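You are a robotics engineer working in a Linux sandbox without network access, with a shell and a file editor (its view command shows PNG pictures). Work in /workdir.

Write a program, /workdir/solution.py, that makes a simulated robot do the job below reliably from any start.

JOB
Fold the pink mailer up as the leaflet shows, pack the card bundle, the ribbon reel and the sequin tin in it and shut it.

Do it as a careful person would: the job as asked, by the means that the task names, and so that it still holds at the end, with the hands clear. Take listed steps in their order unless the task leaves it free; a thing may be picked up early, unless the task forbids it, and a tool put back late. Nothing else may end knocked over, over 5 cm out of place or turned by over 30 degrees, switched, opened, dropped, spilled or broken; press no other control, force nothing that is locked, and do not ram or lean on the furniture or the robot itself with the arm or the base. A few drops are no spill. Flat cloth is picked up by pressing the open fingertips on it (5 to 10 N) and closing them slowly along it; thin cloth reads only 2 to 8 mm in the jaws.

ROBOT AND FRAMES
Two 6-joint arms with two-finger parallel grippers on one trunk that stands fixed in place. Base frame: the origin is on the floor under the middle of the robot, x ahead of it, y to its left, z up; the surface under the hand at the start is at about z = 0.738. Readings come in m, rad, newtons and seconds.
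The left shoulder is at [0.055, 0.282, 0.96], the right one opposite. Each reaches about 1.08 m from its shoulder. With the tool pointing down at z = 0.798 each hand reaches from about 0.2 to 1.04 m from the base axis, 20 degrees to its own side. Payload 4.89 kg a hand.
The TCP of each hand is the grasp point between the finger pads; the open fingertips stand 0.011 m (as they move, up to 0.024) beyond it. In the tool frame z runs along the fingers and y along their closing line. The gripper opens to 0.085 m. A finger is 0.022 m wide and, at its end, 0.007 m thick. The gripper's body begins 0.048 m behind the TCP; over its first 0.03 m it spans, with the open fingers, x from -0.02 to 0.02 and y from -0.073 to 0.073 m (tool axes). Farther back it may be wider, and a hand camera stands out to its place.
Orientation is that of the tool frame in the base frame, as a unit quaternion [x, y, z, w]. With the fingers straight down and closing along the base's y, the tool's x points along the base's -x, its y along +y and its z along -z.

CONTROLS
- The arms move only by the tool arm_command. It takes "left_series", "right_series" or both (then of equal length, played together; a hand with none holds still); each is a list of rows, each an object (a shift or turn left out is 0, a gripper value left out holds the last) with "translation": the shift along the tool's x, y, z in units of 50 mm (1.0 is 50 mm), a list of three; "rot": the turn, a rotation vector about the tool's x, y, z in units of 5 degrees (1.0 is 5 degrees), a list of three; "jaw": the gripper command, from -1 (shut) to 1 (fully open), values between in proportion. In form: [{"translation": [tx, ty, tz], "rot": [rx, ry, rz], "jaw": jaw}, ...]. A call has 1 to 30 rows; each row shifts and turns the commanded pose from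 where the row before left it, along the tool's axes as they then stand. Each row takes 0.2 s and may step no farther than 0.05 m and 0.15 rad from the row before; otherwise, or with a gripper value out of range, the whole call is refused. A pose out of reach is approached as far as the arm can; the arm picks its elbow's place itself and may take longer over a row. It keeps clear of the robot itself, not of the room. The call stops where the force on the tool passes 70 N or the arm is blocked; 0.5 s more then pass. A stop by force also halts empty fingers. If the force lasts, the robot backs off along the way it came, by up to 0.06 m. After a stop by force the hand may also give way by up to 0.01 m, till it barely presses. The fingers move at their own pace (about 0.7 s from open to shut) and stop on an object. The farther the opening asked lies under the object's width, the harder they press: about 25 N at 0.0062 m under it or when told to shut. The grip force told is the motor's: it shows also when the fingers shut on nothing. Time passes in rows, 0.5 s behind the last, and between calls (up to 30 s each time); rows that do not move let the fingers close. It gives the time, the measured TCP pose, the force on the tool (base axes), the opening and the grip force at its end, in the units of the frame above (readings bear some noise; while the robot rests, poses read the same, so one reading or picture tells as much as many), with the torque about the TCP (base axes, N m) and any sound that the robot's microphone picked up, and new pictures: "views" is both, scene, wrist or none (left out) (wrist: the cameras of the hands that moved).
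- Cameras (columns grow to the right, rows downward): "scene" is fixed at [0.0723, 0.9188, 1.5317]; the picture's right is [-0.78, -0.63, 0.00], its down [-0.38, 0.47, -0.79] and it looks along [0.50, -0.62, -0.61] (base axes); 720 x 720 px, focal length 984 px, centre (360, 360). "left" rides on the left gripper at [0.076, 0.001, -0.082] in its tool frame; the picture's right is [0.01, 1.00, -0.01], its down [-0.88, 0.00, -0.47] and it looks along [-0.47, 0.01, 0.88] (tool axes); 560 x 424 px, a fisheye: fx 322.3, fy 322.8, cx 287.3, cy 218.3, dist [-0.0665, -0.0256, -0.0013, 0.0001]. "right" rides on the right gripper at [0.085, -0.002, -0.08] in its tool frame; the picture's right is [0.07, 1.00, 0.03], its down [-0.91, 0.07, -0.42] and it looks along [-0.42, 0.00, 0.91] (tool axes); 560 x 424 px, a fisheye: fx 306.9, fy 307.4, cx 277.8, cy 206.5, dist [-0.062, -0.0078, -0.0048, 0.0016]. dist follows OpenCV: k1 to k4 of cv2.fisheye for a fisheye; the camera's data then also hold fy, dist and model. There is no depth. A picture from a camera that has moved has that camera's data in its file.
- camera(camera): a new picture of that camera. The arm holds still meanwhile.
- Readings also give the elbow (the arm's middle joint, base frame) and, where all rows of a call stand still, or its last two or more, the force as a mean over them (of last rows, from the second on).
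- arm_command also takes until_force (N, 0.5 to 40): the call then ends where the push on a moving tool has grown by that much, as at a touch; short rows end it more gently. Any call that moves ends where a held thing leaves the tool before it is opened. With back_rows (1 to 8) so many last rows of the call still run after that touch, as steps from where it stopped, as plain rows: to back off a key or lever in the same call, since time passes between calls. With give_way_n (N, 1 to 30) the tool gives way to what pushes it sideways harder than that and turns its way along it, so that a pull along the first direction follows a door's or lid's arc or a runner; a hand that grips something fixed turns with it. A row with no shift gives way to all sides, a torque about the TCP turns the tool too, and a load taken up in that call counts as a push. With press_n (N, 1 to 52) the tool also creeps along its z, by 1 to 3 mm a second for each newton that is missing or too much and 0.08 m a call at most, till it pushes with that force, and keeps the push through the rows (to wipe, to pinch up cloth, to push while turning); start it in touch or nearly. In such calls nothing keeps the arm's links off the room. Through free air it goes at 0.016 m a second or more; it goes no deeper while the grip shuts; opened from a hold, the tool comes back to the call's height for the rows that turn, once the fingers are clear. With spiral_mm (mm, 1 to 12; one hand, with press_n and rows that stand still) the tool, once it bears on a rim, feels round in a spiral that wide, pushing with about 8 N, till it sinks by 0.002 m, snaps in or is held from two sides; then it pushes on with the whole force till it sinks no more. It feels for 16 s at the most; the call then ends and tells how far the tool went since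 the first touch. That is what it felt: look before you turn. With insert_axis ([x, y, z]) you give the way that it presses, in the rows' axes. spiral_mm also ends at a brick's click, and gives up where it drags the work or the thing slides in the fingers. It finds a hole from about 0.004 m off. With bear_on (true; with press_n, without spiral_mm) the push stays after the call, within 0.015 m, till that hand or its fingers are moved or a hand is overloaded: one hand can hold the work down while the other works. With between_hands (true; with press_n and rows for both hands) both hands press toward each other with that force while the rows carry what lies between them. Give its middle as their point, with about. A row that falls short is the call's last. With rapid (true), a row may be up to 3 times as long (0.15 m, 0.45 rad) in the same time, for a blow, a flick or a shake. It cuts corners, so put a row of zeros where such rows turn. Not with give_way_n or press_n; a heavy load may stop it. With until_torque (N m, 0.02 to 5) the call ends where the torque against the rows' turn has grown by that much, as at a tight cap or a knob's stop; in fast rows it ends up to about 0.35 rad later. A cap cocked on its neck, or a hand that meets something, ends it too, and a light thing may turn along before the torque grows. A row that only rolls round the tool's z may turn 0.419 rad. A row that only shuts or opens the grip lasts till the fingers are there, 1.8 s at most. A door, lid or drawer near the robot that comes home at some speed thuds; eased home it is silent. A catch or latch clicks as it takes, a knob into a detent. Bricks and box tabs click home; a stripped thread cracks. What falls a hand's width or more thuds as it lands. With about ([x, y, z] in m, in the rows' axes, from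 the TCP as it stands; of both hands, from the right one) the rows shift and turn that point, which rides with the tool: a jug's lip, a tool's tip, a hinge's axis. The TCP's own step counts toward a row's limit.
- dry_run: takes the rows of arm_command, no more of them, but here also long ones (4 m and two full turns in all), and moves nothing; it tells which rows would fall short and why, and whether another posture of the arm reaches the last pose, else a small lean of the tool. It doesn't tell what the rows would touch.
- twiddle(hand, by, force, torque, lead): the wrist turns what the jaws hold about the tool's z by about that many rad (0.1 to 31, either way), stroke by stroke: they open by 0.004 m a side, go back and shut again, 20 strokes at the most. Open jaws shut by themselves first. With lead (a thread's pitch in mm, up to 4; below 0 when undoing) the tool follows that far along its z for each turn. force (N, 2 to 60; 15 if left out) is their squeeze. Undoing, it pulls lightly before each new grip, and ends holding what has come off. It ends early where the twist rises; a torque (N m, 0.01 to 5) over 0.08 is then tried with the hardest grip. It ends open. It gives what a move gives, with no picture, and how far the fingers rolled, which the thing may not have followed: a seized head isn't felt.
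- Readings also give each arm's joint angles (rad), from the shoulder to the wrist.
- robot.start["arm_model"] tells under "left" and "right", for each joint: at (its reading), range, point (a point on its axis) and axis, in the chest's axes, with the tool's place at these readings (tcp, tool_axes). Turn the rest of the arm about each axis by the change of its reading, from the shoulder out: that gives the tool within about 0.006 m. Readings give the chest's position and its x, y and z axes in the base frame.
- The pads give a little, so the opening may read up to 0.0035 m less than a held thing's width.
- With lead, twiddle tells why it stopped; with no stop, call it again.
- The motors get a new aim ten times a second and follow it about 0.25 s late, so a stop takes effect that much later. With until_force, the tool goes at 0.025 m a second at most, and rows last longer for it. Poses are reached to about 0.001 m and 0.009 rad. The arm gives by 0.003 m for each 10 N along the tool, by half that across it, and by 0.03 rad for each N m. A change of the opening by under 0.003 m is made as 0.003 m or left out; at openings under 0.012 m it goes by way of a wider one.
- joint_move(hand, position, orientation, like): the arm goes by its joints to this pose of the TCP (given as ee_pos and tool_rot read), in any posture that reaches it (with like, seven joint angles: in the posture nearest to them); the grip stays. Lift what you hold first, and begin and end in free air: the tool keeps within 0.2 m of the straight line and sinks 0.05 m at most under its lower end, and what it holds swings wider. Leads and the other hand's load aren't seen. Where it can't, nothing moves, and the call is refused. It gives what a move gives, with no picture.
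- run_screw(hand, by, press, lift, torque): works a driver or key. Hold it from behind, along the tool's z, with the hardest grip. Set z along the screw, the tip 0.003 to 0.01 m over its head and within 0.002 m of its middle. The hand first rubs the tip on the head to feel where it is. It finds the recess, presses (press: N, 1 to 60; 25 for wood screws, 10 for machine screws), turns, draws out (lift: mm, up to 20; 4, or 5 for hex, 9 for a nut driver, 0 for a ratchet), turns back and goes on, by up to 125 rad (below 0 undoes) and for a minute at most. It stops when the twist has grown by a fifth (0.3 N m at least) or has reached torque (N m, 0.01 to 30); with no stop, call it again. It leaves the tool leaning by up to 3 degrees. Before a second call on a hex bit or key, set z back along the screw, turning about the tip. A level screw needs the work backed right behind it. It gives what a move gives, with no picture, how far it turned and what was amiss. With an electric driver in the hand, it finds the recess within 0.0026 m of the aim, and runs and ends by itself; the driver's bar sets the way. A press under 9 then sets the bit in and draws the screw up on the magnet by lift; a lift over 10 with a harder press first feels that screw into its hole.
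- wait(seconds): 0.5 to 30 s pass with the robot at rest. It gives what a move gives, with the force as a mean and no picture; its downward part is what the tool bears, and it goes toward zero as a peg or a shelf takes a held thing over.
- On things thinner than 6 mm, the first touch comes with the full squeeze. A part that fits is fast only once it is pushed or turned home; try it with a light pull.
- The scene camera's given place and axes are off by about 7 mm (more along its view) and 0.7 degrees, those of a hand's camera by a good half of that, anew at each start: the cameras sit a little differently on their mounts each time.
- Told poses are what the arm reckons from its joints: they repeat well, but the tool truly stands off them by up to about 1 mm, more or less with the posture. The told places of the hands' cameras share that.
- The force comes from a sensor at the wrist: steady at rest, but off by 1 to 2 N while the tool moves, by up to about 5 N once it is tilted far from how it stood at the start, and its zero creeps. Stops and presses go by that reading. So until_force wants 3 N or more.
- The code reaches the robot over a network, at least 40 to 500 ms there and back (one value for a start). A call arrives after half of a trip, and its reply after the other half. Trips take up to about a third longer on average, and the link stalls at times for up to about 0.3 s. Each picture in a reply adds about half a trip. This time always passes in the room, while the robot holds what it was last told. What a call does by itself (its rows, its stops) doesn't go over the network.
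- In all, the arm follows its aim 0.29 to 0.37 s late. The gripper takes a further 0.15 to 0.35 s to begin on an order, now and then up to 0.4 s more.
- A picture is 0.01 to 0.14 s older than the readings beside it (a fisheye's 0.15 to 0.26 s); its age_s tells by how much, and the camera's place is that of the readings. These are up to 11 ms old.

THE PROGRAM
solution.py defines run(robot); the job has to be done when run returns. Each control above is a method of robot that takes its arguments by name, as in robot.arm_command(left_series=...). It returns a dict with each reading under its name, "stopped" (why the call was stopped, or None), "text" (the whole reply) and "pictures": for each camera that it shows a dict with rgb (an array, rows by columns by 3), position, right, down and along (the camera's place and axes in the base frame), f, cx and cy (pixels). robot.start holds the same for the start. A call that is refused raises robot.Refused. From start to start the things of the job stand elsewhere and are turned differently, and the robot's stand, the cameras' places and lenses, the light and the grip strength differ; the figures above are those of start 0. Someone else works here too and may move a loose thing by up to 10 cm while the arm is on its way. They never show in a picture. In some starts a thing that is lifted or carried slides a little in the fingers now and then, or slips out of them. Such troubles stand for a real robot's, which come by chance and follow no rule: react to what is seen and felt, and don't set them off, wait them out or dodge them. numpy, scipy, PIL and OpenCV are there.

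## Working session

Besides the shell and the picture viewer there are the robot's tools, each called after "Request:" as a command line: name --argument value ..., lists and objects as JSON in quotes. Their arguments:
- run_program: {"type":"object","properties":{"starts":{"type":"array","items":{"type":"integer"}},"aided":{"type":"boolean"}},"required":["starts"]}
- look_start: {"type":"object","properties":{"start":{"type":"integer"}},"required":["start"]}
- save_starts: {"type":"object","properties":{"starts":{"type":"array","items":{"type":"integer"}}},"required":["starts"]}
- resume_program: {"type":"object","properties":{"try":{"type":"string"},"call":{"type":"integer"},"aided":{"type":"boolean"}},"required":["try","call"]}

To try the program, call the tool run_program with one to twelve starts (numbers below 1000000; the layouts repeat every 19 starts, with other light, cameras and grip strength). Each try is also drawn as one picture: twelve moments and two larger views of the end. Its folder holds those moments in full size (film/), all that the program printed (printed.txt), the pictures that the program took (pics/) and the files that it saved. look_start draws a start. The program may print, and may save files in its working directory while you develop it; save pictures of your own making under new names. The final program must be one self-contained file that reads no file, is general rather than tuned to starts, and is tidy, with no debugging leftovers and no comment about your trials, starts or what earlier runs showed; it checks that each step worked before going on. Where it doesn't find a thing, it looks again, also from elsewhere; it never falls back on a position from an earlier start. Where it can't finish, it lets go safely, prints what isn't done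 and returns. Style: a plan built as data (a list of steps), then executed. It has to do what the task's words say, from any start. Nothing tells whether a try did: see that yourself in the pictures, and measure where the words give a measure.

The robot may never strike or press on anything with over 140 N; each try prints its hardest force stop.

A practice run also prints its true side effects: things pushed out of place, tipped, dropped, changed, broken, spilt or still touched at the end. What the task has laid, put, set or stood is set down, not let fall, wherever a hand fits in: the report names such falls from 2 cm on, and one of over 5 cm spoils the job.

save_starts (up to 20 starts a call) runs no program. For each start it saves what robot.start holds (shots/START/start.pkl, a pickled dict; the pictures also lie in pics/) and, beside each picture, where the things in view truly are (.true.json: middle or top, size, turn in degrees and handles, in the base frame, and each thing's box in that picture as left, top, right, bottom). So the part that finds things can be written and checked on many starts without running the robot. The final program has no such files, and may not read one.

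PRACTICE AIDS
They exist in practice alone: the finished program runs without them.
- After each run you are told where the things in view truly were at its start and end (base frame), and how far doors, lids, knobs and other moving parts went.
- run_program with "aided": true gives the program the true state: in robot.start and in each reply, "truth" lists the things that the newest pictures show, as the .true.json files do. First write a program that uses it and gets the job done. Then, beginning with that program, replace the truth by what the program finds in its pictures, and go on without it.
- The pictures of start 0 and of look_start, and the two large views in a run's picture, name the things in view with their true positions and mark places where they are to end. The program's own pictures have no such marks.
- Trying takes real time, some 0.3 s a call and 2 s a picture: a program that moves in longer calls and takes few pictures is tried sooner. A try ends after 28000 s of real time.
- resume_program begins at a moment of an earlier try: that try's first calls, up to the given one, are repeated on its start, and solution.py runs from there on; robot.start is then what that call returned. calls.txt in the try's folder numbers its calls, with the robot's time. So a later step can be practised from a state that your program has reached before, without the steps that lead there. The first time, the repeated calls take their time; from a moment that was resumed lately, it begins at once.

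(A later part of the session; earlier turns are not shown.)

Request:
run_program --starts '[202,203,204,205,206,207,208,209,210,220]' --aided true

```text
start 202: the program ran to its end; ended at 777 s after 219 calls; force stops 0; side effects: none; picture: runs/079_start202/film.png
truly, at the start (base frame, m): pink mailer middle [0.573, 0.204, 0.737], turned -77.0 degrees; card bundle middle [0.732, -0.002, 0.75], turned 84.0 degrees; pink mailer inside top [0.577, 0.205, 0.739], turned -77.0 degrees; ribbon reel middle [0.771, -0.108, 0.75], turned 51.0 degrees; sequin tin middle [0.8, -0.171, 0.751], turned 123.0 degrees; pink mailer left back ear middle [0.634, 0.35, 0.737], turned to 0.0 degrees (shut 90.0, open 0.0); pink mailer left outer wall middle [0.542, 0.339, 0.737], turned to -0.0 degrees (shut 90.0, open 0.0); pink mailer left wall top middle [0.533, 0.375, 0.737], turned to 0.0 degrees (shut 90.0, open 0.0); pink mailer left inner wall middle [0.525, 0.411, 0.737], turned to 0.0 degrees (shut 90.0, open 0.0); pink mailer left lid wing middle [0.727, 0.361, 0.737], turned to 0.0 degrees (shut 90.0, open 0.0); pink mailer back wall middle [0.664, 0.225, 0.737], turned to -0.0 degrees (shut 90.0, open 0.0); pink mailer left front ear middle [0.454, 0.308, 0.737], turned to -0.0 degrees (shut 90.0, open 0.0); pink mailer lid middle [0.754, 0.246, 0.737], turned to -0.0 degrees (shut 90.0, open 0.0); succulent middle [0.697, -0.345, 0.788], turned -59.0 degrees; pink mailer front wall middle [0.482, 0.183, 0.737], turned to 0.0 degrees (shut 90.0, open 0.0); pink mailer right inner wall middle [0.621, -0.003, 0.737], turned to 0.0 degrees (shut 90.0, open 0.0)
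truly, at the end (base frame, m): pink mailer right wall top middle [0.591, 0.104, 0.805], turned to 92.0 degrees (shut 90.0, open 0.0); pink mailer left wall top middle [0.565, 0.306, 0.805], turned to 94.2 degrees (shut 90.0, open 0.0); pink mailer right lid wing middle [0.591, 0.114, 0.778], turned to 95.3 degrees (shut 90.0, open 0.0); pink mailer right outer wall middle [0.591, 0.1, 0.771], turned to 89.6 degrees (shut 90.0, open 0.0); pink mailer right inner wall middle [0.591, 0.107, 0.771], turned to 87.4 degrees (shut 90.0, open 0.0); pink mailer left lid wing middle [0.568, 0.295, 0.778], turned to 97.4 degrees (shut 90.0, open 0.0); pink mailer left outer wall middle [0.565, 0.309, 0.771], turned to 89.6 degrees (shut 90.0, open 0.0); pink mailer left inner wall middle [0.566, 0.302, 0.771], turned to 85.1 degrees (shut 90.0, open 0.0); pink mailer lid middle [0.578, 0.205, 0.803], turned to 91.3 degrees (shut 90.0, open 0.0); pink mailer front wall middle [0.518, 0.197, 0.771], turned to 89.4 degrees (shut 90.0, open 0.0); pink mailer back wall middle [0.637, 0.212, 0.771], turned to 91.0 degrees (shut 90.0, open 0.0); gift board middle [0.761, -0.078, 0.739], turned 14.0 degrees
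truly, parts that move: pink mailer left back ear turns from 90 (shut) to 0 (open) degrees: 0 at the start, -1.7 to 157.8 on the way, 89.8 at the end; pink mailer left outer wall turns from 90 (shut) to 0 (open) degrees: -0 at the start, -0 to 93.8 on the way, 89.6 at the end; pink mailer left wall top turns from 90 (shut) to 0 (open) degrees: 0 at the start, 0 to 99.4 on the way, 94.2 at the end; pink mailer left inner wall turns from 90 (shut) to 0 (open) degrees: 0 at the start, 0 to 100.3 on the way, 85.1 at the end; pink mailer left lid wing turns from 90 (shut) to 0 (open) degrees: 0 at the start, -0.6 to 165.1 on the way, 97.4 at the end; pink mailer back wall turns from 90 (shut) to 0 (open) degrees: -0 at the start, -0 to 135.6 on the way, 91 at the end; pink mailer left front ear turns from 90 (shut) to 0 (open) degrees: -0 at the start, -0 to 151.7 on the way, 89.5 at the end; pink mailer lid turns from 90 (shut) to 0 (open) degrees: -0 at the start, -7.7 to 91.3 on the way, 91.3 at the end

start 203: the program ran to its end; ended at 811 s after 237 calls; force stops 0; side effects: none; picture: runs/079_start203/film.png
truly, at the start (base frame, m): pink mailer middle [0.544, 0.122, 0.736], turned -63.0 degrees; card bundle middle [0.428, -0.094, 0.748], turned -57.0 degrees; pink mailer inside top [0.547, 0.124, 0.737], turned -63.0 degrees; ribbon reel middle [0.464, -0.178, 0.748], turned -126.0 degrees; sequin tin middle [0.476, -0.238, 0.748], turned -109.0 degrees; pink mailer left lid wing middle [0.659, 0.311, 0.736], turned to 0.0 degrees (shut 90.0, open 0.0); pink mailer lid middle [0.712, 0.21, 0.736], turned to -0.0 degrees (shut 90.0, open 0.0); pink mailer left back ear middle [0.571, 0.274, 0.736], turned to 0.0 degrees (shut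 90.0, open 0.0); pink mailer back wall middle [0.629, 0.166, 0.736], turned to -0.0 degrees (shut 90.0, open 0.0); pink mailer tuck flap middle [0.792, 0.251, 0.736], turned to -0.0 degrees (shut 90.0, open 0.0); pink mailer right lid wing middle [0.765, 0.108, 0.736], turned to 0.0 degrees (shut 90.0, open 0.0); pink mailer left outer wall middle [0.481, 0.242, 0.736], turned to -0.0 degrees (shut 90.0, open 0.0); pink mailer right back ear middle [0.683, 0.057, 0.736], turned to 0.0 degrees (shut 90.0, open 0.0); pink mailer left wall top middle [0.463, 0.277, 0.736], turned to 0.0 degrees (shut 90.0, open 0.0); leaflet middle [0.941, 0.397, 0.867], turned -77.0 degrees; pink mailer left inner wall middle [0.445, 0.312, 0.736], turned to 0.0 degrees (shut 90.0, open 0.0)
truly, at the end (base frame, m): pink mailer right wall top middle [0.605, 0.069, 0.808], turned to 92.6 degrees (shut 90.0, open 0.0); pink mailer left wall top middle [0.559, 0.255, 0.808], turned to 94.3 degrees (shut 90.0, open 0.0); pink mailer right lid wing middle [0.603, 0.081, 0.779], turned to 97.0 degrees (shut 90.0, open 0.0); pink mailer right outer wall middle [0.606, 0.066, 0.772], turned to 89.6 degrees (shut 90.0, open 0.0); pink mailer right inner wall middle [0.604, 0.073, 0.772], turned to 86.8 degrees (shut 90.0, open 0.0); pink mailer left lid wing middle [0.563, 0.244, 0.779], turned to 97.9 degrees (shut 90.0, open 0.0); pink mailer left outer wall middle [0.558, 0.258, 0.772], turned to 89.6 degrees (shut 90.0, open 0.0); pink mailer left inner wall middle [0.56, 0.251, 0.772], turned to 85.1 degrees (shut 90.0, open 0.0); pink mailer lid middle [0.582, 0.162, 0.806], turned to 91.2 degrees (shut 90.0, open 0.0); pink mailer front wall middle [0.524, 0.148, 0.771], turned to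 89.3 degrees (shut 90.0, open 0.0); pink mailer tuck flap middle [0.527, 0.149, 0.771], turned to 88.4 degrees (shut 90.0, open 0.0); pink mailer back wall middle [0.639, 0.176, 0.772], turned to 91.0 degrees (shut 90.0, open 0.0); gift board middle [0.457, -0.158, 0.737], turned 27.0 degrees
truly, parts that move: pink mailer left lid wing turns from 90 (shut) to 0 (open) degrees: 0 at the start, -0.7 to 166.3 on the way, 97.9 at the end; pink mailer lid turns from 90 (shut) to 0 (open) degrees: -0 at the start, -6.3 to 91.2 on the way, 91.2 at the end; pink mailer left back ear turns from 90 (shut) to 0 (open) degrees: 0 at the start, -0.8 to 152.3 on the way, 89.6 at the end; pink mailer back wall turns from 90 (shut) to 0 (open) degrees: -0 at the start, -0 to 134.8 on the way, 91 at the end; pink mailer tuck flap turns from 90 (shut) to 0 (open) degrees: -0 at the start, -0 to 113.2 on the way, 88.4 at the end; pink mailer right lid wing turns from 90 (shut) to 0 (open) degrees: 0 at the start, -0.9 to 164.9 on the way, 97 at the end; pink mailer left outer wall turns from 90 (shut) to 0 (open) degrees: -0 at the start, -0 to 93 on the way, 89.6 at the end; pink mailer right back ear turns from 90 (shut) to 0 (open) degrees: 0 at the start, -0.8 to 156.3 on the way, 89.5 at the end

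start 204: the program ran to its end; ended at 894 s after 254 calls; force stops 0; side effects: none; picture: runs/079_start204/film.png
truly, at the start (base frame, m): pink mailer middle [0.395, 0.271, 0.75], turned -69.0 degrees; card bundle middle [0.564, -0.06, 0.763], turned -156.0 degrees; pink mailer inside top [0.399, 0.273, 0.751], turned -69.0 degrees; ribbon reel middle [0.655, -0.066, 0.763], turned 161.0 degrees; sequin tin middle [0.733, -0.036, 0.763], turned 161.0 degrees; pink mailer left back ear middle [0.442, 0.416, 0.75], turned to 0.0 degrees (shut 90.0, open 0.0); pink mailer back wall middle [0.486, 0.306, 0.75], turned to -0.0 degrees (shut 90.0, open 0.0); pink mailer left lid wing middle [0.535, 0.441, 0.75], turned to 0.0 degrees (shut 90.0, open 0.0); pink mailer lid middle [0.574, 0.34, 0.75], turned to -0.0 degrees (shut 90.0, open 0.0); pink mailer left outer wall middle [0.349, 0.391, 0.75], turned to 0.0 degrees (shut 90.0, open 0.0); pink mailer left wall top middle [0.336, 0.426, 0.75], turned to 0.0 degrees (shut 90.0, open 0.0); pink mailer left inner wall middle [0.323, 0.46, 0.75], turned to 0.0 degrees (shut 90.0, open 0.0); pink mailer right back ear middle [0.527, 0.195, 0.75], turned to 0.0 degrees (shut 90.0, open 0.0); pink mailer tuck flap middle [0.659, 0.373, 0.75], turned to -0.0 degrees (shut 90.0, open 0.0); pink mailer right lid wing middle [0.613, 0.239, 0.75], turned to 0.0 degrees (shut 90.0, open 0.0); pink mailer left front ear middle [0.264, 0.348, 0.75], turned to -0.0 degrees (shut 90.0, open 0.0)
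truly, at the end (base frame, m): pink mailer right wall top middle [0.628, 0.248, 0.817], turned to 91.6 degrees (shut 90.0, open 0.0); pink mailer left wall top middle [0.586, 0.425, 0.817], turned to 92.9 degrees (shut 90.0, open 0.0); pink mailer right lid wing middle [0.627, 0.259, 0.79], turned to 96.8 degrees (shut 90.0, open 0.0); pink mailer right outer wall middle [0.629, 0.245, 0.784], turned to 89.6 degrees (shut 90.0, open 0.0); pink mailer right inner wall middle [0.627, 0.252, 0.784], turned to 87.7 degrees (shut 90.0, open 0.0); pink mailer left lid wing middle [0.59, 0.415, 0.79], turned to 95.1 degrees (shut 90.0, open 0.0); pink mailer left outer wall middle [0.585, 0.429, 0.784], turned to 89.6 degrees (shut 90.0, open 0.0); pink mailer left inner wall middle [0.587, 0.422, 0.784], turned to 86.4 degrees (shut 90.0, open 0.0); pink mailer lid middle [0.608, 0.337, 0.815], turned to 91.2 degrees (shut 90.0, open 0.0); pink mailer front wall middle [0.546, 0.322, 0.783], turned to 89.4 degrees (shut 90.0, open 0.0); pink mailer back wall middle [0.668, 0.351, 0.784], turned to 91.0 degrees (shut 90.0, open 0.0); gift board middle [0.64, -0.046, 0.751], turned 107.0 degrees; leaflet middle [0.907, 0.34, 0.881], turned -82.0 degrees; purple t-shirt middle [0.601, 0.782, 0.78], its own corners (two of the hem, then the upper outer ends) [[0.677, 0.806, 0.75], [0.609, 0.78, 0.75], [0.529, 0.865, 0.749], [0.674, 0.721, 0.749]], the middle of its top edge [0.515, 0.783, 0.753], 20% lying open
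truly, parts that move: pink mailer left back ear turns from 90 (shut) to 0 (open) degrees: 0 at the start, -0.7 to 155.9 on the way, 89.6 at the end; pink mailer back wall turns from 90 (shut) to 0 (open) degrees: -0 at the start, -0 to 134.6 on the way, 91 at the end; pink mailer left lid wing turns from 90 (shut) to 0 (open) degrees: 0 at the start, -0.6 to 163.1 on the way, 95.1 at the end; pink mailer lid turns from 90 (shut) to 0 (open) degrees: -0 at the start, -7 to 91.2 on the way, 91.2 at the end; pink mailer left outer wall turns from 90 (shut) to 0 (open) degrees: 0 at the start, 0 to 93.8 on the way, 89.6 at the end; pink mailer left wall top turns from 90 (shut) to 0 (open) degrees: 0 at the start, 0 to 99.3 on the way, 92.9 at the end; pink mailer left inner wall turns from 90 (shut) to 0 (open) degrees: 0 at the start, 0 to 105.9 on the way, 86.4 at the end; pink mailer right back ear turns from 90 (shut) to 0 (open) degrees: 0 at the start, -0.7 to 158.1 on the way, 89.6 at the end

start 205: the program ran to its end; ended at 686 s after 214 calls; force stops 0; side effects: none; picture: runs/079_start205/film.png
truly, at the start (base frame, m): pink mailer middle [0.504, 0.094, 0.739], turned -90.0 degrees; card bundle middle [0.706, -0.159, 0.752], turned -104.0 degrees; pink mailer inside top [0.509, 0.094, 0.74], turned -90.0 degrees; ribbon reel middle [0.586, -0.272, 0.752], turned -3.0 degrees; sequin tin middle [0.614, -0.202, 0.752], turned 159.0 degrees; gift board middle [0.644, -0.21, 0.74], turned -43.0 degrees; mug middle [0.588, -0.513, 0.785], turned 166.0 degrees; pink mailer left back ear middle [0.6, 0.219, 0.739], turned to 0.0 degrees (shut 90.0, open 0.0); pink mailer back wall middle [0.601, 0.093, 0.739], turned to -0.0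 degrees (shut 90.0, open 0.0); pink mailer left lid wing middle [0.697, 0.209, 0.739], turned to 0.0 degrees (shut 90.0, open 0.0); spray bottle middle [0.855, -0.37, 0.872], turned 133.0 degrees; pink mailer lid middle [0.696, 0.093, 0.739], turned to 0.0 degrees (shut 90.0, open 0.0); pink mailer left outer wall middle [0.505, 0.23, 0.739], turned to 0.0 degrees (shut 90.0, open 0.0); pink mailer left wall top middle [0.506, 0.268, 0.739], turned to 0.0 degrees (shut 90.0, open 0.0); pink mailer tuck flap middle [0.787, 0.092, 0.739], turned to -0.0 degrees (shut 90.0, open 0.0); pink mailer right inner wall middle [0.503, -0.117, 0.739], turned to 0.0 degrees (shut 90.0, open 0.0)
truly, at the end (base frame, m): pink mailer right wall top middle [0.513, -0.004, 0.808], turned to 92.7 degrees (shut 90.0, open 0.0); pink mailer left wall top middle [0.511, 0.192, 0.808], turned to 93.8 degrees (shut 90.0, open 0.0); pink mailer right lid wing middle [0.514, 0.007, 0.78], turned to 96.4 degrees (shut 90.0, open 0.0); pink mailer right outer wall middle [0.513, -0.007, 0.774], turned to 89.6 degrees (shut 90.0, open 0.0); pink mailer right inner wall middle [0.513, 0.0, 0.773], turned to 86.7 degrees (shut 90.0, open 0.0); pink mailer left lid wing middle [0.512, 0.182, 0.78], turned to 95.9 degrees (shut 90.0, open 0.0); pink mailer left outer wall middle [0.511, 0.196, 0.774], turned to 89.6 degrees (shut 90.0, open 0.0); pink mailer left inner wall middle [0.511, 0.189, 0.773], turned to 85.6 degrees (shut 90.0, open 0.0); pink mailer lid middle [0.512, 0.094, 0.806], turned to 91.2 degrees (shut 90.0, open 0.0); pink mailer front wall middle [0.449, 0.094, 0.773], turned to 89.4 degrees (shut 90.0, open 0.0); pink mailer back wall middle [0.573, 0.095, 0.773], turned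 to 91.0 degrees (shut 90.0, open 0.0); gift board middle [0.644, -0.21, 0.74], turned -43.0 degrees
truly, parts that move: pink mailer left back ear turns from 90 (shut) to 0 (open) degrees: 0 at the start, 0 to 152.4 on the way, 89.6 at the end; pink mailer back wall turns from 90 (shut) to 0 (open) degrees: -0 at the start, -0 to 134 on the way, 91 at the end; pink mailer left lid wing turns from 90 (shut) to 0 (open) degrees: 0 at the start, -0.6 to 163.3 on the way, 95.9 at the end; pink mailer lid turns from 90 (shut) to 0 (open) degrees: 0 at the start, -8.5 to 91.2 on the way, 91.2 at the end; pink mailer left outer wall turns from 90 (shut) to 0 (open) degrees: 0 at the start, 0 to 93.3 on the way, 89.6 at the end; pink mailer left wall top turns from 90 (shut) to 0 (open) degrees: 0 at the start, 0 to 99.4 on the way, 93.8 at the end; pink mailer tuck flap turns from 90 (shut) to 0 (open) degrees: -0 at the start, -0.2 to 114 on the way, 88.4 at the end; pink mailer right inner wall turns from 90 (shut) to 0 (open) degrees: 0 at the start, 0 to 109 on the way, 86.7 at the end

start 206: the program ran to its end; ended at 831 s after 246 calls; force stops 1, the hardest at 70 N; side effects: none; picture: runs/079_start206/film.png
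truly, at the start (base frame, m): pink mailer middle [0.507, 0.2, 0.746], turned -71.0 degrees; card bundle middle [0.655, -0.055, 0.759], turned 82.0 degrees; pink mailer inside top [0.511, 0.201, 0.747], turned -71.0 degrees; ribbon reel middle [0.72, -0.134, 0.76], turned 19.0 degrees; sequin tin middle [0.779, -0.162, 0.759], turned -41.0 degrees; pink mailer left back ear middle [0.556, 0.341, 0.746], turned to 0.0 degrees (shut 90.0, open 0.0); pink mailer back wall middle [0.596, 0.23, 0.746], turned to -0.0 degrees (shut 90.0, open 0.0); pink mailer left outer wall middle [0.465, 0.322, 0.746], turned to -0.0 degrees (shut 90.0, open 0.0); pink mailer left wall top middle [0.453, 0.358, 0.746], turned to 0.0 degrees (shut 90.0, open 0.0); pink mailer left lid wing middle [0.647, 0.363, 0.746], turned to 0.0 degrees (shut 90.0, open 0.0); pink mailer lid middle [0.682, 0.259, 0.746], turned to -0.0 degrees (shut 90.0, open 0.0); pink mailer left inner wall middle [0.441, 0.393, 0.746], turned to 0.0 degrees (shut 90.0, open 0.0); pink mailer left front ear middle [0.383, 0.282, 0.746], turned to -0.0 degrees (shut 90.0, open 0.0); pink mailer front wall middle [0.42, 0.17, 0.746], turned to 0.0 degrees (shut 90.0, open 0.0); gift board middle [0.705, -0.113, 0.748], turned 41.0 degrees; pink mailer right back ear middle [0.632, 0.117, 0.746], turned to 0.0 degrees (shut 90.0, open 0.0)
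truly, at the end (base frame, m): pink mailer right wall top middle [0.65, 0.222, 0.815], turned to 87.5 degrees (shut 90.0, open 0.0); pink mailer left wall top middle [0.606, 0.401, 0.814], turned to 93.7 degrees (shut 90.0, open 0.0); pink mailer right lid wing middle [0.649, 0.233, 0.787], turned to 96.4 degrees (shut 90.0, open 0.0); pink mailer right outer wall middle [0.651, 0.219, 0.781], turned to 89.6 degrees (shut 90.0, open 0.0); pink mailer right inner wall middle [0.649, 0.226, 0.781], turned to 91.9 degrees (shut 90.0, open 0.0); pink mailer left lid wing middle [0.609, 0.391, 0.787], turned to 95.4 degrees (shut 90.0, open 0.0); pink mailer left outer wall middle [0.605, 0.404, 0.781], turned to 89.6 degrees (shut 90.0, open 0.0); pink mailer left inner wall middle [0.607, 0.397, 0.78], turned to 85.7 degrees (shut 90.0, open 0.0); pink mailer lid middle [0.628, 0.311, 0.812], turned to 91.3 degrees (shut 90.0, open 0.0); pink mailer front wall middle [0.571, 0.297, 0.78], turned to 89.3 degrees (shut 90.0, open 0.0); pink mailer tuck flap middle [0.574, 0.298, 0.779], turned to 88.4 degrees (shut 90.0, open 0.0); pink mailer back wall middle [0.684, 0.325, 0.78], turned to 91.0 degrees (shut 90.0, open 0.0); gift board middle [0.705, -0.113, 0.748], turned 41.0 degrees; purple t-shirt middle [0.683, 0.763, 0.776], its own corners (two of the hem, then the upper outer ends) [[0.76, 0.778, 0.746], [0.69, 0.76, 0.746], [0.62, 0.853, 0.746], [0.747, 0.694, 0.746]], the middle of its top edge [0.597, 0.773, 0.749], 20% lying open; leaflet middle [0.944, 0.413, 0.877], turned -78.0 degrees
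truly, parts that move: pink mailer left back ear turns from 90 (shut) to 0 (open) degrees: 0 at the start, -0.4 to 154.7 on the way, 89.5 at the end; pink mailer back wall turns from 90 (shut) to 0 (open) degrees: -0 at the start, -0 to 134.4 on the way, 91 at the end; pink mailer left outer wall turns from 90 (shut) to 0 (open) degrees: -0 at the start, -0 to 93.7 on the way, 89.6 at the end; pink mailer left wall top turns from 90 (shut) to 0 (open) degrees: 0 at the start, 0 to 99.4 on the way, 93.7 at the end; pink mailer left lid wing turns from 90 (shut) to 0 (open) degrees: 0 at the start, -0.7 to 162.5 on the way, 95.4 at the end; pink mailer lid turns from 90 (shut) to 0 (open) degrees: -0 at the start, -5 to 91.3 on the way, 91.3 at the end; pink mailer left inner wall turns from 90 (shut) to 0 (open) degrees: 0 at the start, 0 to 107.3 on the way, 85.7 at the end; pink mailer left front ear turns from 90 (shut) to 0 (open) degrees: -0 at the start, -0 to 149.4 on the way, 89.5 at the end
Could not raise the front wall: stopped in row 9 (left hand): the force on the tool passed its limit at 70 N (the readings are from after the stop); the commanded pose is now the measured one

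start 207: the program ran to its end; ended at 753 s after 236 calls; force stops 0; side effects: none; picture: runs/079_start207/film.png
truly, at the start (base frame, m): pink mailer middle [0.65, 0.255, 0.746], turned -105.0 degrees; card bundle middle [0.634, -0.109, 0.758], turned -4.0 degrees; pink mailer inside top [0.655, 0.254, 0.747], turned -105.0 degrees; ribbon reel middle [0.704, -0.176, 0.758], turned -29.0 degrees; sequin tin middle [0.728, -0.243, 0.759], turned -137.0 degrees; gift board middle [0.686, -0.174, 0.747], turned 39.0 degrees; pink mailer left front ear middle [0.59, 0.407, 0.746], turned to -0.0 degrees (shut 90.0, open 0.0); pink mailer left outer wall middle [0.687, 0.391, 0.746], turned to 0.0 degrees (shut 90.0, open 0.0); pink mailer left wall top middle [0.697, 0.428, 0.746], turned to 0.0 degrees (shut 90.0, open 0.0); pink mailer left inner wall middle [0.706, 0.465, 0.746], turned to 0.0 degrees (shut 90.0, open 0.0); pink mailer front wall middle [0.555, 0.281, 0.746], turned to 0.0 degrees (shut 90.0, open 0.0); pink mailer left back ear middle [0.779, 0.356, 0.746], turned to 0.0 degrees (shut 90.0, open 0.0); pink mailer right inner wall middle [0.594, 0.045, 0.746], turned to 0.0 degrees (shut 90.0, open 0.0); pink mailer back wall middle [0.746, 0.229, 0.746], turned to -0.0 degrees (shut 90.0, open 0.0); pink mailer right wall top middle [0.604, 0.082, 0.746], turned to 0.0 degrees (shut 90.0, open 0.0); pink mailer left lid wing middle [0.872, 0.321, 0.746], turned to 0.0 degrees (shut 90.0, open 0.0)
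truly, at the end (base frame, m): pink mailer right wall top middle [0.678, 0.178, 0.816], turned to 92.1 degrees (shut 90.0, open 0.0); pink mailer left wall top middle [0.635, 0.378, 0.816], turned to 93.6 degrees (shut 90.0, open 0.0); pink mailer right lid wing middle [0.677, 0.188, 0.787], turned to 95.3 degrees (shut 90.0, open 0.0); pink mailer right outer wall middle [0.679, 0.174, 0.781], turned to 89.6 degrees (shut 90.0, open 0.0); pink mailer right inner wall middle [0.678, 0.181, 0.781], turned to 87.3 degrees (shut 90.0, open 0.0); pink mailer left lid wing middle [0.639, 0.368, 0.788], turned to 96.3 degrees (shut 90.0, open 0.0); pink mailer left outer wall middle [0.635, 0.381, 0.781], turned to 89.6 degrees (shut 90.0, open 0.0); pink mailer left inner wall middle [0.636, 0.374, 0.781], turned to 85.8 degrees (shut 90.0, open 0.0); pink mailer lid middle [0.657, 0.278, 0.814], turned to 91.1 degrees (shut 90.0, open 0.0); pink mailer front wall middle [0.594, 0.264, 0.781], turned to 89.3 degrees (shut 90.0, open 0.0); pink mailer back wall middle [0.719, 0.291, 0.781], turned to 91.0 degrees (shut 90.0, open 0.0); gift board middle [0.686, -0.174, 0.747], turned 39.0 degrees; purple t-shirt middle [0.762, 0.765, 0.776], its own corners (two of the hem, then the upper outer ends) [[0.837, 0.79, 0.746], [0.77, 0.763, 0.746], [0.69, 0.848, 0.745], [0.834, 0.705, 0.745]], the middle of its top edge [0.675, 0.766, 0.749], 20% lying open
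truly, parts that move: pink mailer left front ear turns from 90 (shut) to 0 (open) degrees: -0 at the start, -0 to 150.4 on the way, 89.6 at the end; pink mailer left outer wall turns from 90 (shut) to 0 (open) degrees: 0 at the start, 0 to 93.8 on the way, 89.6 at the end; pink mailer left wall top turns from 90 (shut) to 0 (open) degrees: 0 at the start, 0 to 99.4 on the way, 93.6 at the end; pink mailer left inner wall turns from 90 (shut) to 0 (open) degrees: 0 at the start, 0 to 108.8 on the way, 85.8 at the end; pink mailer front wall turns from 90 (shut) to 0 (open) degrees: 0 at the start, 0 to 131.2 on the way, 89.3 at the end; pink mailer left back ear turns from 90 (shut) to 0 (open) degrees: 0 at the start, -2.1 to 154.9 on the way, 89.6 at the end; pink mailer right inner wall turns from 90 (shut) to 0 (open) degrees: 0 at the start, 0 to 105.3 on the way, 87.3 at the end; pink mailer back wall turns from 90 (shut) to 0 (open) degrees: -0 at the start, -0 to 135.9 on the way, 91 at the end
Could not pack the ribbon reel: the ribbon reel is not in the jaws

start 208: the program ran to its end; ended at 734 s after 220 calls; force stops 0; side effects: none; picture: runs/079_start208/film.png
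truly, at the start (base frame, m): 
truly, at the end (base frame, m): pink mailer right wall top middle [0.546, 0.054, 0.813], turned to 92.5 degrees (shut 90.0, open 0.0); pink mailer left wall top middle [0.521, 0.232, 0.813], turned to 93.6 degrees (shut 90.0, open 0.0); pink mailer right lid wing middle [0.546, 0.065, 0.784], turned to 95.5 degrees (shut 90.0, open 0.0); pink mailer right outer wall middle [0.547, 0.051, 0.777], turned to 89.6 degrees (shut 90.0, open 0.0); pink mailer right inner wall middle [0.546, 0.058, 0.777], turned to 86.9 degrees (shut 90.0, open 0.0); pink mailer left lid wing middle [0.524, 0.22, 0.784], turned to 97.2 degrees (shut 90.0, open 0.0); pink mailer left outer wall middle [0.521, 0.235, 0.777], turned to 89.6 degrees (shut 90.0, open 0.0); pink mailer left inner wall middle [0.522, 0.228, 0.777], turned to 85.9 degrees (shut 90.0, open 0.0); pink mailer lid middle [0.534, 0.143, 0.811], turned to 91.2 degrees (shut 90.0, open 0.0); pink mailer front wall middle [0.474, 0.134, 0.777], turned to 89.3 degrees (shut 90.0, open 0.0); pink mailer back wall middle [0.593, 0.152, 0.777], turned to 91.0 degrees (shut 90.0, open 0.0); gift board middle [0.462, -0.313, 0.743], turned 100.0 degrees; leaflet middle [0.939, -0.053, 0.872], turned -93.0 degrees
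truly, parts that move: pink mailer left wall top turns from 90 (shut) to 0 (open) degrees: 0 at the start, 0 to 99.5 on the way, 93.6 at the end; pink mailer right inner wall turns from 90 (shut) to 0 (open) degrees: 0 at the start, 0 to 106 on the way, 86.9 at the end; pink mailer right wall top turns from 90 (shut) to 0 (open) degrees: 0 at the start, 0 to 99.2 on the way, 92.5 at the end; pink mailer left inner wall turns from 90 (shut) to 0 (open) degrees: 0 at the start, 0 to 102.5 on the way, 85.9 at the end; pink mailer left outer wall turns from 90 (shut) to 0 (open) degrees: -0 at the start, -0 to 93.2 on the way, 89.6 at the end; pink mailer right outer wall turns from 90 (shut) to 0 (open) degrees: -0 at the start, -0 to 92.7 on the way, 89.6 at the end; pink mailer left front ear turns from 90 (shut) to 0 (open) degrees: -0 at the start, -0 to 148 on the way, 89.5 at the end; pink mailer left back ear turns from 90 (shut) to 0 (open) degrees: 0 at the start, -0.9 to 153.5 on the way, 89.5 at the end

start 209: the program ran to its end; ended at 704 s after 225 calls; force stops 0; side effects: none; picture: runs/079_start209/film.png
truly, at the start (base frame, m): pink mailer middle [0.604, 0.19, 0.739], turned -88.0 degrees; card bundle middle [0.778, -0.031, 0.751], turned 53.0 degrees; pink mailer inside top [0.608, 0.19, 0.741], turned -88.0 degrees; ribbon reel middle [0.815, -0.127, 0.751], turned 34.0 degrees; sequin tin middle [0.805, -0.198, 0.752], turned -122.0 degrees; pink mailer back wall middle [0.7, 0.193, 0.739], turned to -0.0 degrees (shut 90.0, open 0.0); pink mailer left back ear middle [0.694, 0.32, 0.739], turned to 0.0 degrees (shut 90.0, open 0.0); pink mailer left lid wing middle [0.789, 0.31, 0.739], turned to 0.0 degrees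 (shut 90.0, open 0.0); pink mailer lid middle [0.793, 0.196, 0.739], turned to -0.0 degrees (shut 90.0, open 0.0); pink mailer left outer wall middle [0.599, 0.323, 0.739], turned to 0.0 degrees (shut 90.0, open 0.0); pink mailer left wall top middle [0.598, 0.358, 0.739], turned to 0.0 degrees (shut 90.0, open 0.0); pink mailer left inner wall middle [0.597, 0.392, 0.739], turned to 0.0 degrees (shut 90.0, open 0.0); pink mailer right back ear middle [0.702, 0.066, 0.739], turned to 0.0 degrees (shut 90.0, open 0.0); pink mailer tuck flap middle [0.883, 0.2, 0.739], turned to -0.0 degrees (shut 90.0, open 0.0); pink mailer right lid wing middle [0.797, 0.083, 0.739], turned to 0.0 degrees (shut 90.0, open 0.0); pink mailer left front ear middle [0.506, 0.313, 0.739], turned to -0.0 degrees (shut 90.0, open 0.0)
truly, at the end (base frame, m): pink mailer right wall top middle [0.611, 0.09, 0.802], turned to 92.4 degrees (shut 90.0, open 0.0); pink mailer left wall top middle [0.609, 0.288, 0.802], turned to 93.6 degrees (shut 90.0, open 0.0); pink mailer right lid wing middle [0.612, 0.1, 0.776], turned to 95.1 degrees (shut 90.0, open 0.0); pink mailer right outer wall middle [0.611, 0.087, 0.771], turned to 89.6 degrees (shut 90.0, open 0.0); pink mailer right inner wall middle [0.611, 0.094, 0.771], turned to 87.0 degrees (shut 90.0, open 0.0); pink mailer left lid wing middle [0.61, 0.277, 0.776], turned to 95.2 degrees (shut 90.0, open 0.0); pink mailer left outer wall middle [0.609, 0.291, 0.771], turned to 89.6 degrees (shut 90.0, open 0.0); pink mailer left inner wall middle [0.609, 0.284, 0.77], turned to 85.7 degrees (shut 90.0, open 0.0); pink mailer lid middle [0.61, 0.189, 0.799], turned to 91.1 degrees (shut 90.0, open 0.0); pink mailer front wall middle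 [0.546, 0.188, 0.77], turned to 89.4 degrees (shut 90.0, open 0.0); pink mailer back wall middle [0.673, 0.19, 0.771], turned to 91.0 degrees (shut 90.0, open 0.0); gift board middle [0.798, -0.107, 0.74], turned 12.0 degrees
truly, parts that move: pink mailer back wall turns from 90 (shut) to 0 (open) degrees: -0 at the start, -0 to 134.8 on the way, 91 at the end; pink mailer left back ear turns from 90 (shut) to 0 (open) degrees: 0 at the start, -0.8 to 157.4 on the way, 89.6 at the end; pink mailer left lid wing turns from 90 (shut) to 0 (open) degrees: 0 at the start, -0.6 to 163.2 on the way, 95.2 at the end; pink mailer lid turns from 90 (shut) to 0 (open) degrees: -0 at the start, -5.8 to 91.1 on the way, 91.1 at the end; pink mailer left outer wall turns from 90 (shut) to 0 (open) degrees: 0 at the start, 0 to 93.8 on the way, 89.6 at the end; pink mailer left wall top turns from 90 (shut) to 0 (open) degrees: 0 at the start, 0 to 99.2 on the way, 93.6 at the end; pink mailer left inner wall turns from 90 (shut) to 0 (open) degrees: 0 at the start, 0 to 109.3 on the way, 85.7 at the end; pink mailer right back ear turns from 90 (shut) to 0 (open) degrees: 0 at the start, -0.8 to 157.1 on the way, 89.6 at the end
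Could not pack the ribbon reel: the ribbon reel is not in the jaws

start 210: the program ran to its end; ended at 684 s after 214 calls; force stops 0; side effects: none; picture: runs/079_start210/film.png
truly, at the start (base frame, m): pink mailer middle [0.638, 0.174, 0.732], turned -88.0 degrees; card bundle middle [0.943, -0.098, 0.745], turned 109.0 degrees; pink mailer inside top [0.642, 0.175, 0.734], turned -88.0 degrees; ribbon reel middle [0.853, -0.16, 0.745], turned -77.0 degrees; sequin tin middle [0.769, -0.195, 0.746], turned -14.0 degrees; pink mailer right inner wall middle [0.645, -0.019, 0.732], turned to 0.0 degrees (shut 90.0, open 0.0); pink mailer left front ear middle [0.54, 0.289, 0.732], turned to -0.0 degrees (shut 90.0, open 0.0); pink mailer left outer wall middle [0.633, 0.299, 0.732], turned to 0.0 degrees (shut 90.0, open 0.0); pink mailer left wall top middle [0.631, 0.334, 0.732], turned to 0.0 degrees (shut 90.0, open 0.0); pink mailer right wall top middle [0.644, 0.015, 0.732], turned to 0.0 degrees (shut 90.0, open 0.0); pink mailer left inner wall middle [0.63, 0.368, 0.732], turned to 0.0 degrees (shut 90.0, open 0.0); pink mailer right front ear middle [0.549, 0.053, 0.732], turned to -0.0 degrees (shut 90.0, open 0.0); pink mailer front wall middle [0.544, 0.171, 0.732], turned to 0.0 degrees (shut 90.0, open 0.0); pink mailer right outer wall middle [0.643, 0.05, 0.732], turned to 0.0 degrees (shut 90.0, open 0.0); pink mailer left back ear middle [0.726, 0.296, 0.732], turned to 0.0 degrees (shut 90.0, open 0.0); pink mailer back wall middle [0.732, 0.178, 0.732], turned to -0.0 degrees (shut 90.0, open 0.0)
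truly, at the end (base frame, m): pink mailer right wall top middle [0.65, 0.088, 0.795], turned to 93.1 degrees (shut 90.0, open 0.0); pink mailer left wall top middle [0.643, 0.269, 0.795], turned to 93.9 degrees (shut 90.0, open 0.0); pink mailer right lid wing middle [0.651, 0.098, 0.77], turned to 94.2 degrees (shut 90.0, open 0.0); pink mailer right outer wall middle [0.65, 0.085, 0.764], turned to 89.6 degrees (shut 90.0, open 0.0); pink mailer right inner wall middle [0.65, 0.092, 0.764], turned to 86.3 degrees (shut 90.0, open 0.0); pink mailer left lid wing middle [0.645, 0.259, 0.77], turned to 95.3 degrees (shut 90.0, open 0.0); pink mailer left outer wall middle [0.643, 0.272, 0.764], turned to 89.6 degrees (shut 90.0, open 0.0); pink mailer left inner wall middle [0.644, 0.265, 0.764], turned to 85.5 degrees (shut 90.0, open 0.0); pink mailer lid middle [0.647, 0.179, 0.793], turned to 91.0 degrees (shut 90.0, open 0.0); pink mailer front wall middle [0.583, 0.176, 0.763], turned to 89.2 degrees (shut 90.0, open 0.0); pink mailer tuck flap middle [0.586, 0.176, 0.763], turned to 88.7 degrees (shut 90.0, open 0.0); pink mailer back wall middle [0.709, 0.181, 0.764], turned to 91.2 degrees (shut 90.0, open 0.0); gift board middle [0.854, -0.13, 0.734], turned -66.0 degrees
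truly, parts that move: pink mailer right inner wall turns from 90 (shut) to 0 (open) degrees: 0 at the start, 0 to 99.5 on the way, 86.3 at the end; pink mailer left front ear turns from 90 (shut) to 0 (open) degrees: -0 at the start, -0 to 151.3 on the way, 89.5 at the end; pink mailer left outer wall turns from 90 (shut) to 0 (open) degrees: 0 at the start, 0 to 93.9 on the way, 89.6 at the end; pink mailer left wall top turns from 90 (shut) to 0 (open) degrees: 0 at the start, 0 to 99.4 on the way, 93.9 at the end; pink mailer right wall top turns from 90 (shut) to 0 (open) degrees: 0 at the start, 0 to 99.3 on the way, 93.1 at the end; pink mailer left inner wall turns from 90 (shut) to 0 (open) degrees: 0 at the start, 0 to 108.8 on the way, 85.5 at the end; pink mailer right front ear turns from 90 (shut) to 0 (open) degrees: -0 at the start, -0 to 155.9 on the way, 89.6 at the end; pink mailer front wall turns from 90 (shut) to 0 (open) degrees: 0 at the start, 0 to 132.6 on the way, 89.2 at the end

start 220: the program ran to its end; ended at 815 s after 239 calls; force stops 0; side effects: none; picture: runs/079_start220/film.png
truly, at the start (base frame, m): pink mailer middle [0.531, 0.099, 0.748], turned -157.0 degrees; card bundle middle [0.615, -0.301, 0.761], turned 137.0 degrees; pink mailer inside top [0.533, 0.095, 0.75], turned -157.0 degrees; ribbon reel middle [0.518, -0.309, 0.762], turned 140.0 degrees; sequin tin middle [0.455, -0.292, 0.761], turned -78.0 degrees; spray bottle middle [0.774, -0.518, 0.882], turned 46.0 degrees; pink mailer left outer wall middle [0.661, 0.153, 0.748], turned to 0.0 degrees (shut 90.0, open 0.0); pink mailer left wall top middle [0.697, 0.168, 0.748], turned to 0.0 degrees (shut 90.0, open 0.0); pink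 mailer left back ear middle [0.689, 0.058, 0.748], turned to 0.0 degrees (shut 90.0, open 0.0); succulent middle [0.611, -0.535, 0.797], turned 69.0 degrees; pink mailer left inner wall middle [0.732, 0.183, 0.748], turned to 0.0 degrees (shut 90.0, open 0.0); pink mailer left front ear middle [0.613, 0.241, 0.748], turned to -0.0 degrees (shut 90.0, open 0.0); pink mailer back wall middle [0.57, 0.006, 0.748], turned to -0.0 degrees (shut 90.0, open 0.0); pink mailer left lid wing middle [0.719, -0.039, 0.748], turned to 0.0 degrees (shut 90.0, open 0.0); gift board middle [0.539, -0.309, 0.75], turned -85.0 degrees; pink mailer front wall middle [0.493, 0.192, 0.748], turned to 0.0 degrees (shut 90.0, open 0.0)
truly, at the end (base frame, m): pink mailer right wall top middle [0.586, 0.064, 0.819], turned to 92.4 degrees (shut 90.0, open 0.0); pink mailer left wall top middle [0.538, 0.261, 0.819], turned to 93.8 degrees (shut 90.0, open 0.0); pink mailer right lid wing middle [0.584, 0.075, 0.791], turned to 96.3 degrees (shut 90.0, open 0.0); pink mailer right outer wall middle [0.586, 0.061, 0.784], turned to 89.6 degrees (shut 90.0, open 0.0); pink mailer right inner wall middle [0.585, 0.068, 0.784], turned to 87.0 degrees (shut 90.0, open 0.0); pink mailer left lid wing middle [0.542, 0.251, 0.791], turned to 96.8 degrees (shut 90.0, open 0.0); pink mailer left outer wall middle [0.537, 0.265, 0.784], turned to 89.6 degrees (shut 90.0, open 0.0); pink mailer left inner wall middle [0.539, 0.258, 0.784], turned to 85.6 degrees (shut 90.0, open 0.0); pink mailer lid middle [0.562, 0.163, 0.817], turned to 91.1 degrees (shut 90.0, open 0.0); pink mailer front wall middle [0.498, 0.147, 0.784], turned to 89.3 degrees (shut 90.0, open 0.0); pink mailer tuck flap middle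 [0.501, 0.148, 0.783], turned to 88.6 degrees (shut 90.0, open 0.0); pink mailer back wall middle [0.624, 0.178, 0.784], turned to 91.0 degrees (shut 90.0, open 0.0); gift board middle [0.539, -0.309, 0.75], turned -85.0 degrees
truly, parts that move: pink mailer left outer wall turns from 90 (shut) to 0 (open) degrees: 0 at the start, 0 to 93.8 on the way, 89.6 at the end; pink mailer left wall top turns from 90 (shut) to 0 (open) degrees: 0 at the start, 0 to 99.3 on the way, 93.8 at the end; pink mailer left back ear turns from 90 (shut) to 0 (open) degrees: 0 at the start, -1.5 to 155.4 on the way, 89.6 at the end; pink mailer left inner wall turns from 90 (shut) to 0 (open) degrees: 0 at the start, 0 to 110.1 on the way, 85.6 at the end; pink mailer left front ear turns from 90 (shut) to 0 (open) degrees: -0 at the start, -0 to 150.2 on the way, 89.6 at the end; pink mailer back wall turns from 90 (shut) to 0 (open) degrees: -0 at the start, -0 to 135.4 on the way, 91 at the end; pink mailer left lid wing turns from 90 (shut) to 0 (open) degrees: 0 at the start, -0.7 to 164 on the way, 96.8 at the end; pink mailer front wall turns from 90 (shut) to 0 (open) degrees: 0 at the start, 0 to 133 on the way, 89.3 at the end
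```

```bash
cd /workdir && dev/r
```

```text
# 079_start202 (L12)  DONE t=776 real=884 call=219 lid=91 tuck=88 Li=85 |box(0,1,1) y-0 t0 card[5, -37, 11]t0 ribb[29, 48, 11]t0 sequ[-21, 37, 12]t0
# 079_start203 (L13)  DONE t=811 real=931 call=237 lid=91 tuck=88 Li=85 Lw=98 |box(1,1,1) y0 t0 card[6, -39, 10]t0 ribb[33, 44, 10]t0 sequ[-14, 34, 10]t0
# 079_start204 (L14)  DONE t=893 real=1061 call=254 lid=91 tuck=88 |box(1,0,1) y-0 t0 card[7, -37, 11]t0 ribb[36, 40, 11]t0 sequ[-12, 34, 11]t0
# 079_start205 (L15)  DONE t=685 real=803 call=214 lid=91 tuck=88 |box(0,-0,-0) y1 t0 card[9, -35, 9]t0 ribb[34, 49, 9]t0 sequ[-19, 36, 10]t0
# 079_start206 (L16)  DONE t=830 real=971 call=246 lid=91 tuck=88 |box(-0,-1,1) y-0 t0 card[3, -36, 11]t0 ribb[31, 43, 11]t0 sequ[-16, 35, 11]t0
FAILED raise_front_wall() call=55 stopped in row 9 (left hand): the force on the tool passed its limit at 70 N (the readings are from 
# 079_start207 (L17)  DONE t=753 real=872 call=236 lid=91 tuck=89 |box(-0,1,0) y-0 t0 card[6, -37, 10]t0 ribb[37, 50, 9]t0 sequ[-13, 35, 10]t0
FAILED pack('ribbon reel',) call=168 the ribbon reel is not in the jaws
# 079_start208 (L18)  DONE t=734 real=886 call=220 lid=91 tuck=88 |box(1,0,0) y-0 t0 card[3, -38, 10]t0 ribb[30, 39, 11]t0 sequ[-18, 33, 11]t0
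# 079_start209 (L0)  DONE t=704 real=829 call=225 lid=91 tuck=88 |box(1,0,1) y0 t0 card[6, -35, 11]t0 ribb[40, 46, 11]t0 sequ[-5, 35, 12]t0
FAILED pack('ribbon reel',) call=157 the ribbon reel is not in the jaws
# 079_start210 (L1)  DONE t=683 real=817 call=214 lid=91 tuck=89 |box(-0,0,1) y-0 t0 card[2, -35, 11]t0 ribb[35, 44, 11]t0 sequ[-15, 36, 12]t0
# 079_start220 (L11)  DONE t=814 real=978 call=239 lid=91 tuck=89 |box(0,-0,1) y0 t0 card[5, -37, 11]t0 ribb[36, 48, 12]t0 sequ[-9, 36, 11]t0
```

```bash
cd /workdir && cp -r src dev/src_run79 && ls src && wc -l src/*.py && cat dev/build.py && ls runs | tail -12
```

```text
a_core.py
b_mailer.py
c_vision.py
c_visiongifts.py
c_visiontall.py
d_moves.py
e_fold.py
f_pack.py
g_lid.py
g_place.py
h_plan.py
  306 src/a_core.py
  178 src/b_mailer.py
  288 src/c_vision.py
   91 src/c_visiongifts.py
   19 src/c_visiontall.py
  178 src/d_moves.py
  287 src/e_fold.py
  156 src/f_pack.py
   93 src/g_lid.py
  110 src/g_place.py
   75 src/h_plan.py
 1781 total
#!/usr/bin/env python3
"""build.py final | build.py 'steps' [run call]"""
import sys,glob,os
os.chdir('/workdir')
src=''.join(open(f).read() for f in sorted(glob.glob('src/*.py')))
if sys.argv[1]!='final':
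    state,n0=None,0
    if len(sys.argv)>2:
        n0=int(sys.argv[3]); state=open(glob.glob(f'runs/{sys.argv[2]}*/**/state_{n0}.txt',recursive=True)[0]).read()
    src+=f"\nATTEMPTS={os.environ.get('N','ATTEMPTS')}"+open('dev/hooks.py').read()+(open('dev/extra.py').read() if os.path.exists('dev/extra.py') else '')+f"\ndef run(robot):\n    return dev_run(robot,[{sys.argv[1]}],{state!r},{n0})\n"
compile(src,'solution.py','exec'); open('solution.py','w').write(src)
077_start163
078_start163
079_start202
079_start203
079_start204
079_start205
079_start206
079_start207
079_start208
079_start209
079_start210
079_start220
```

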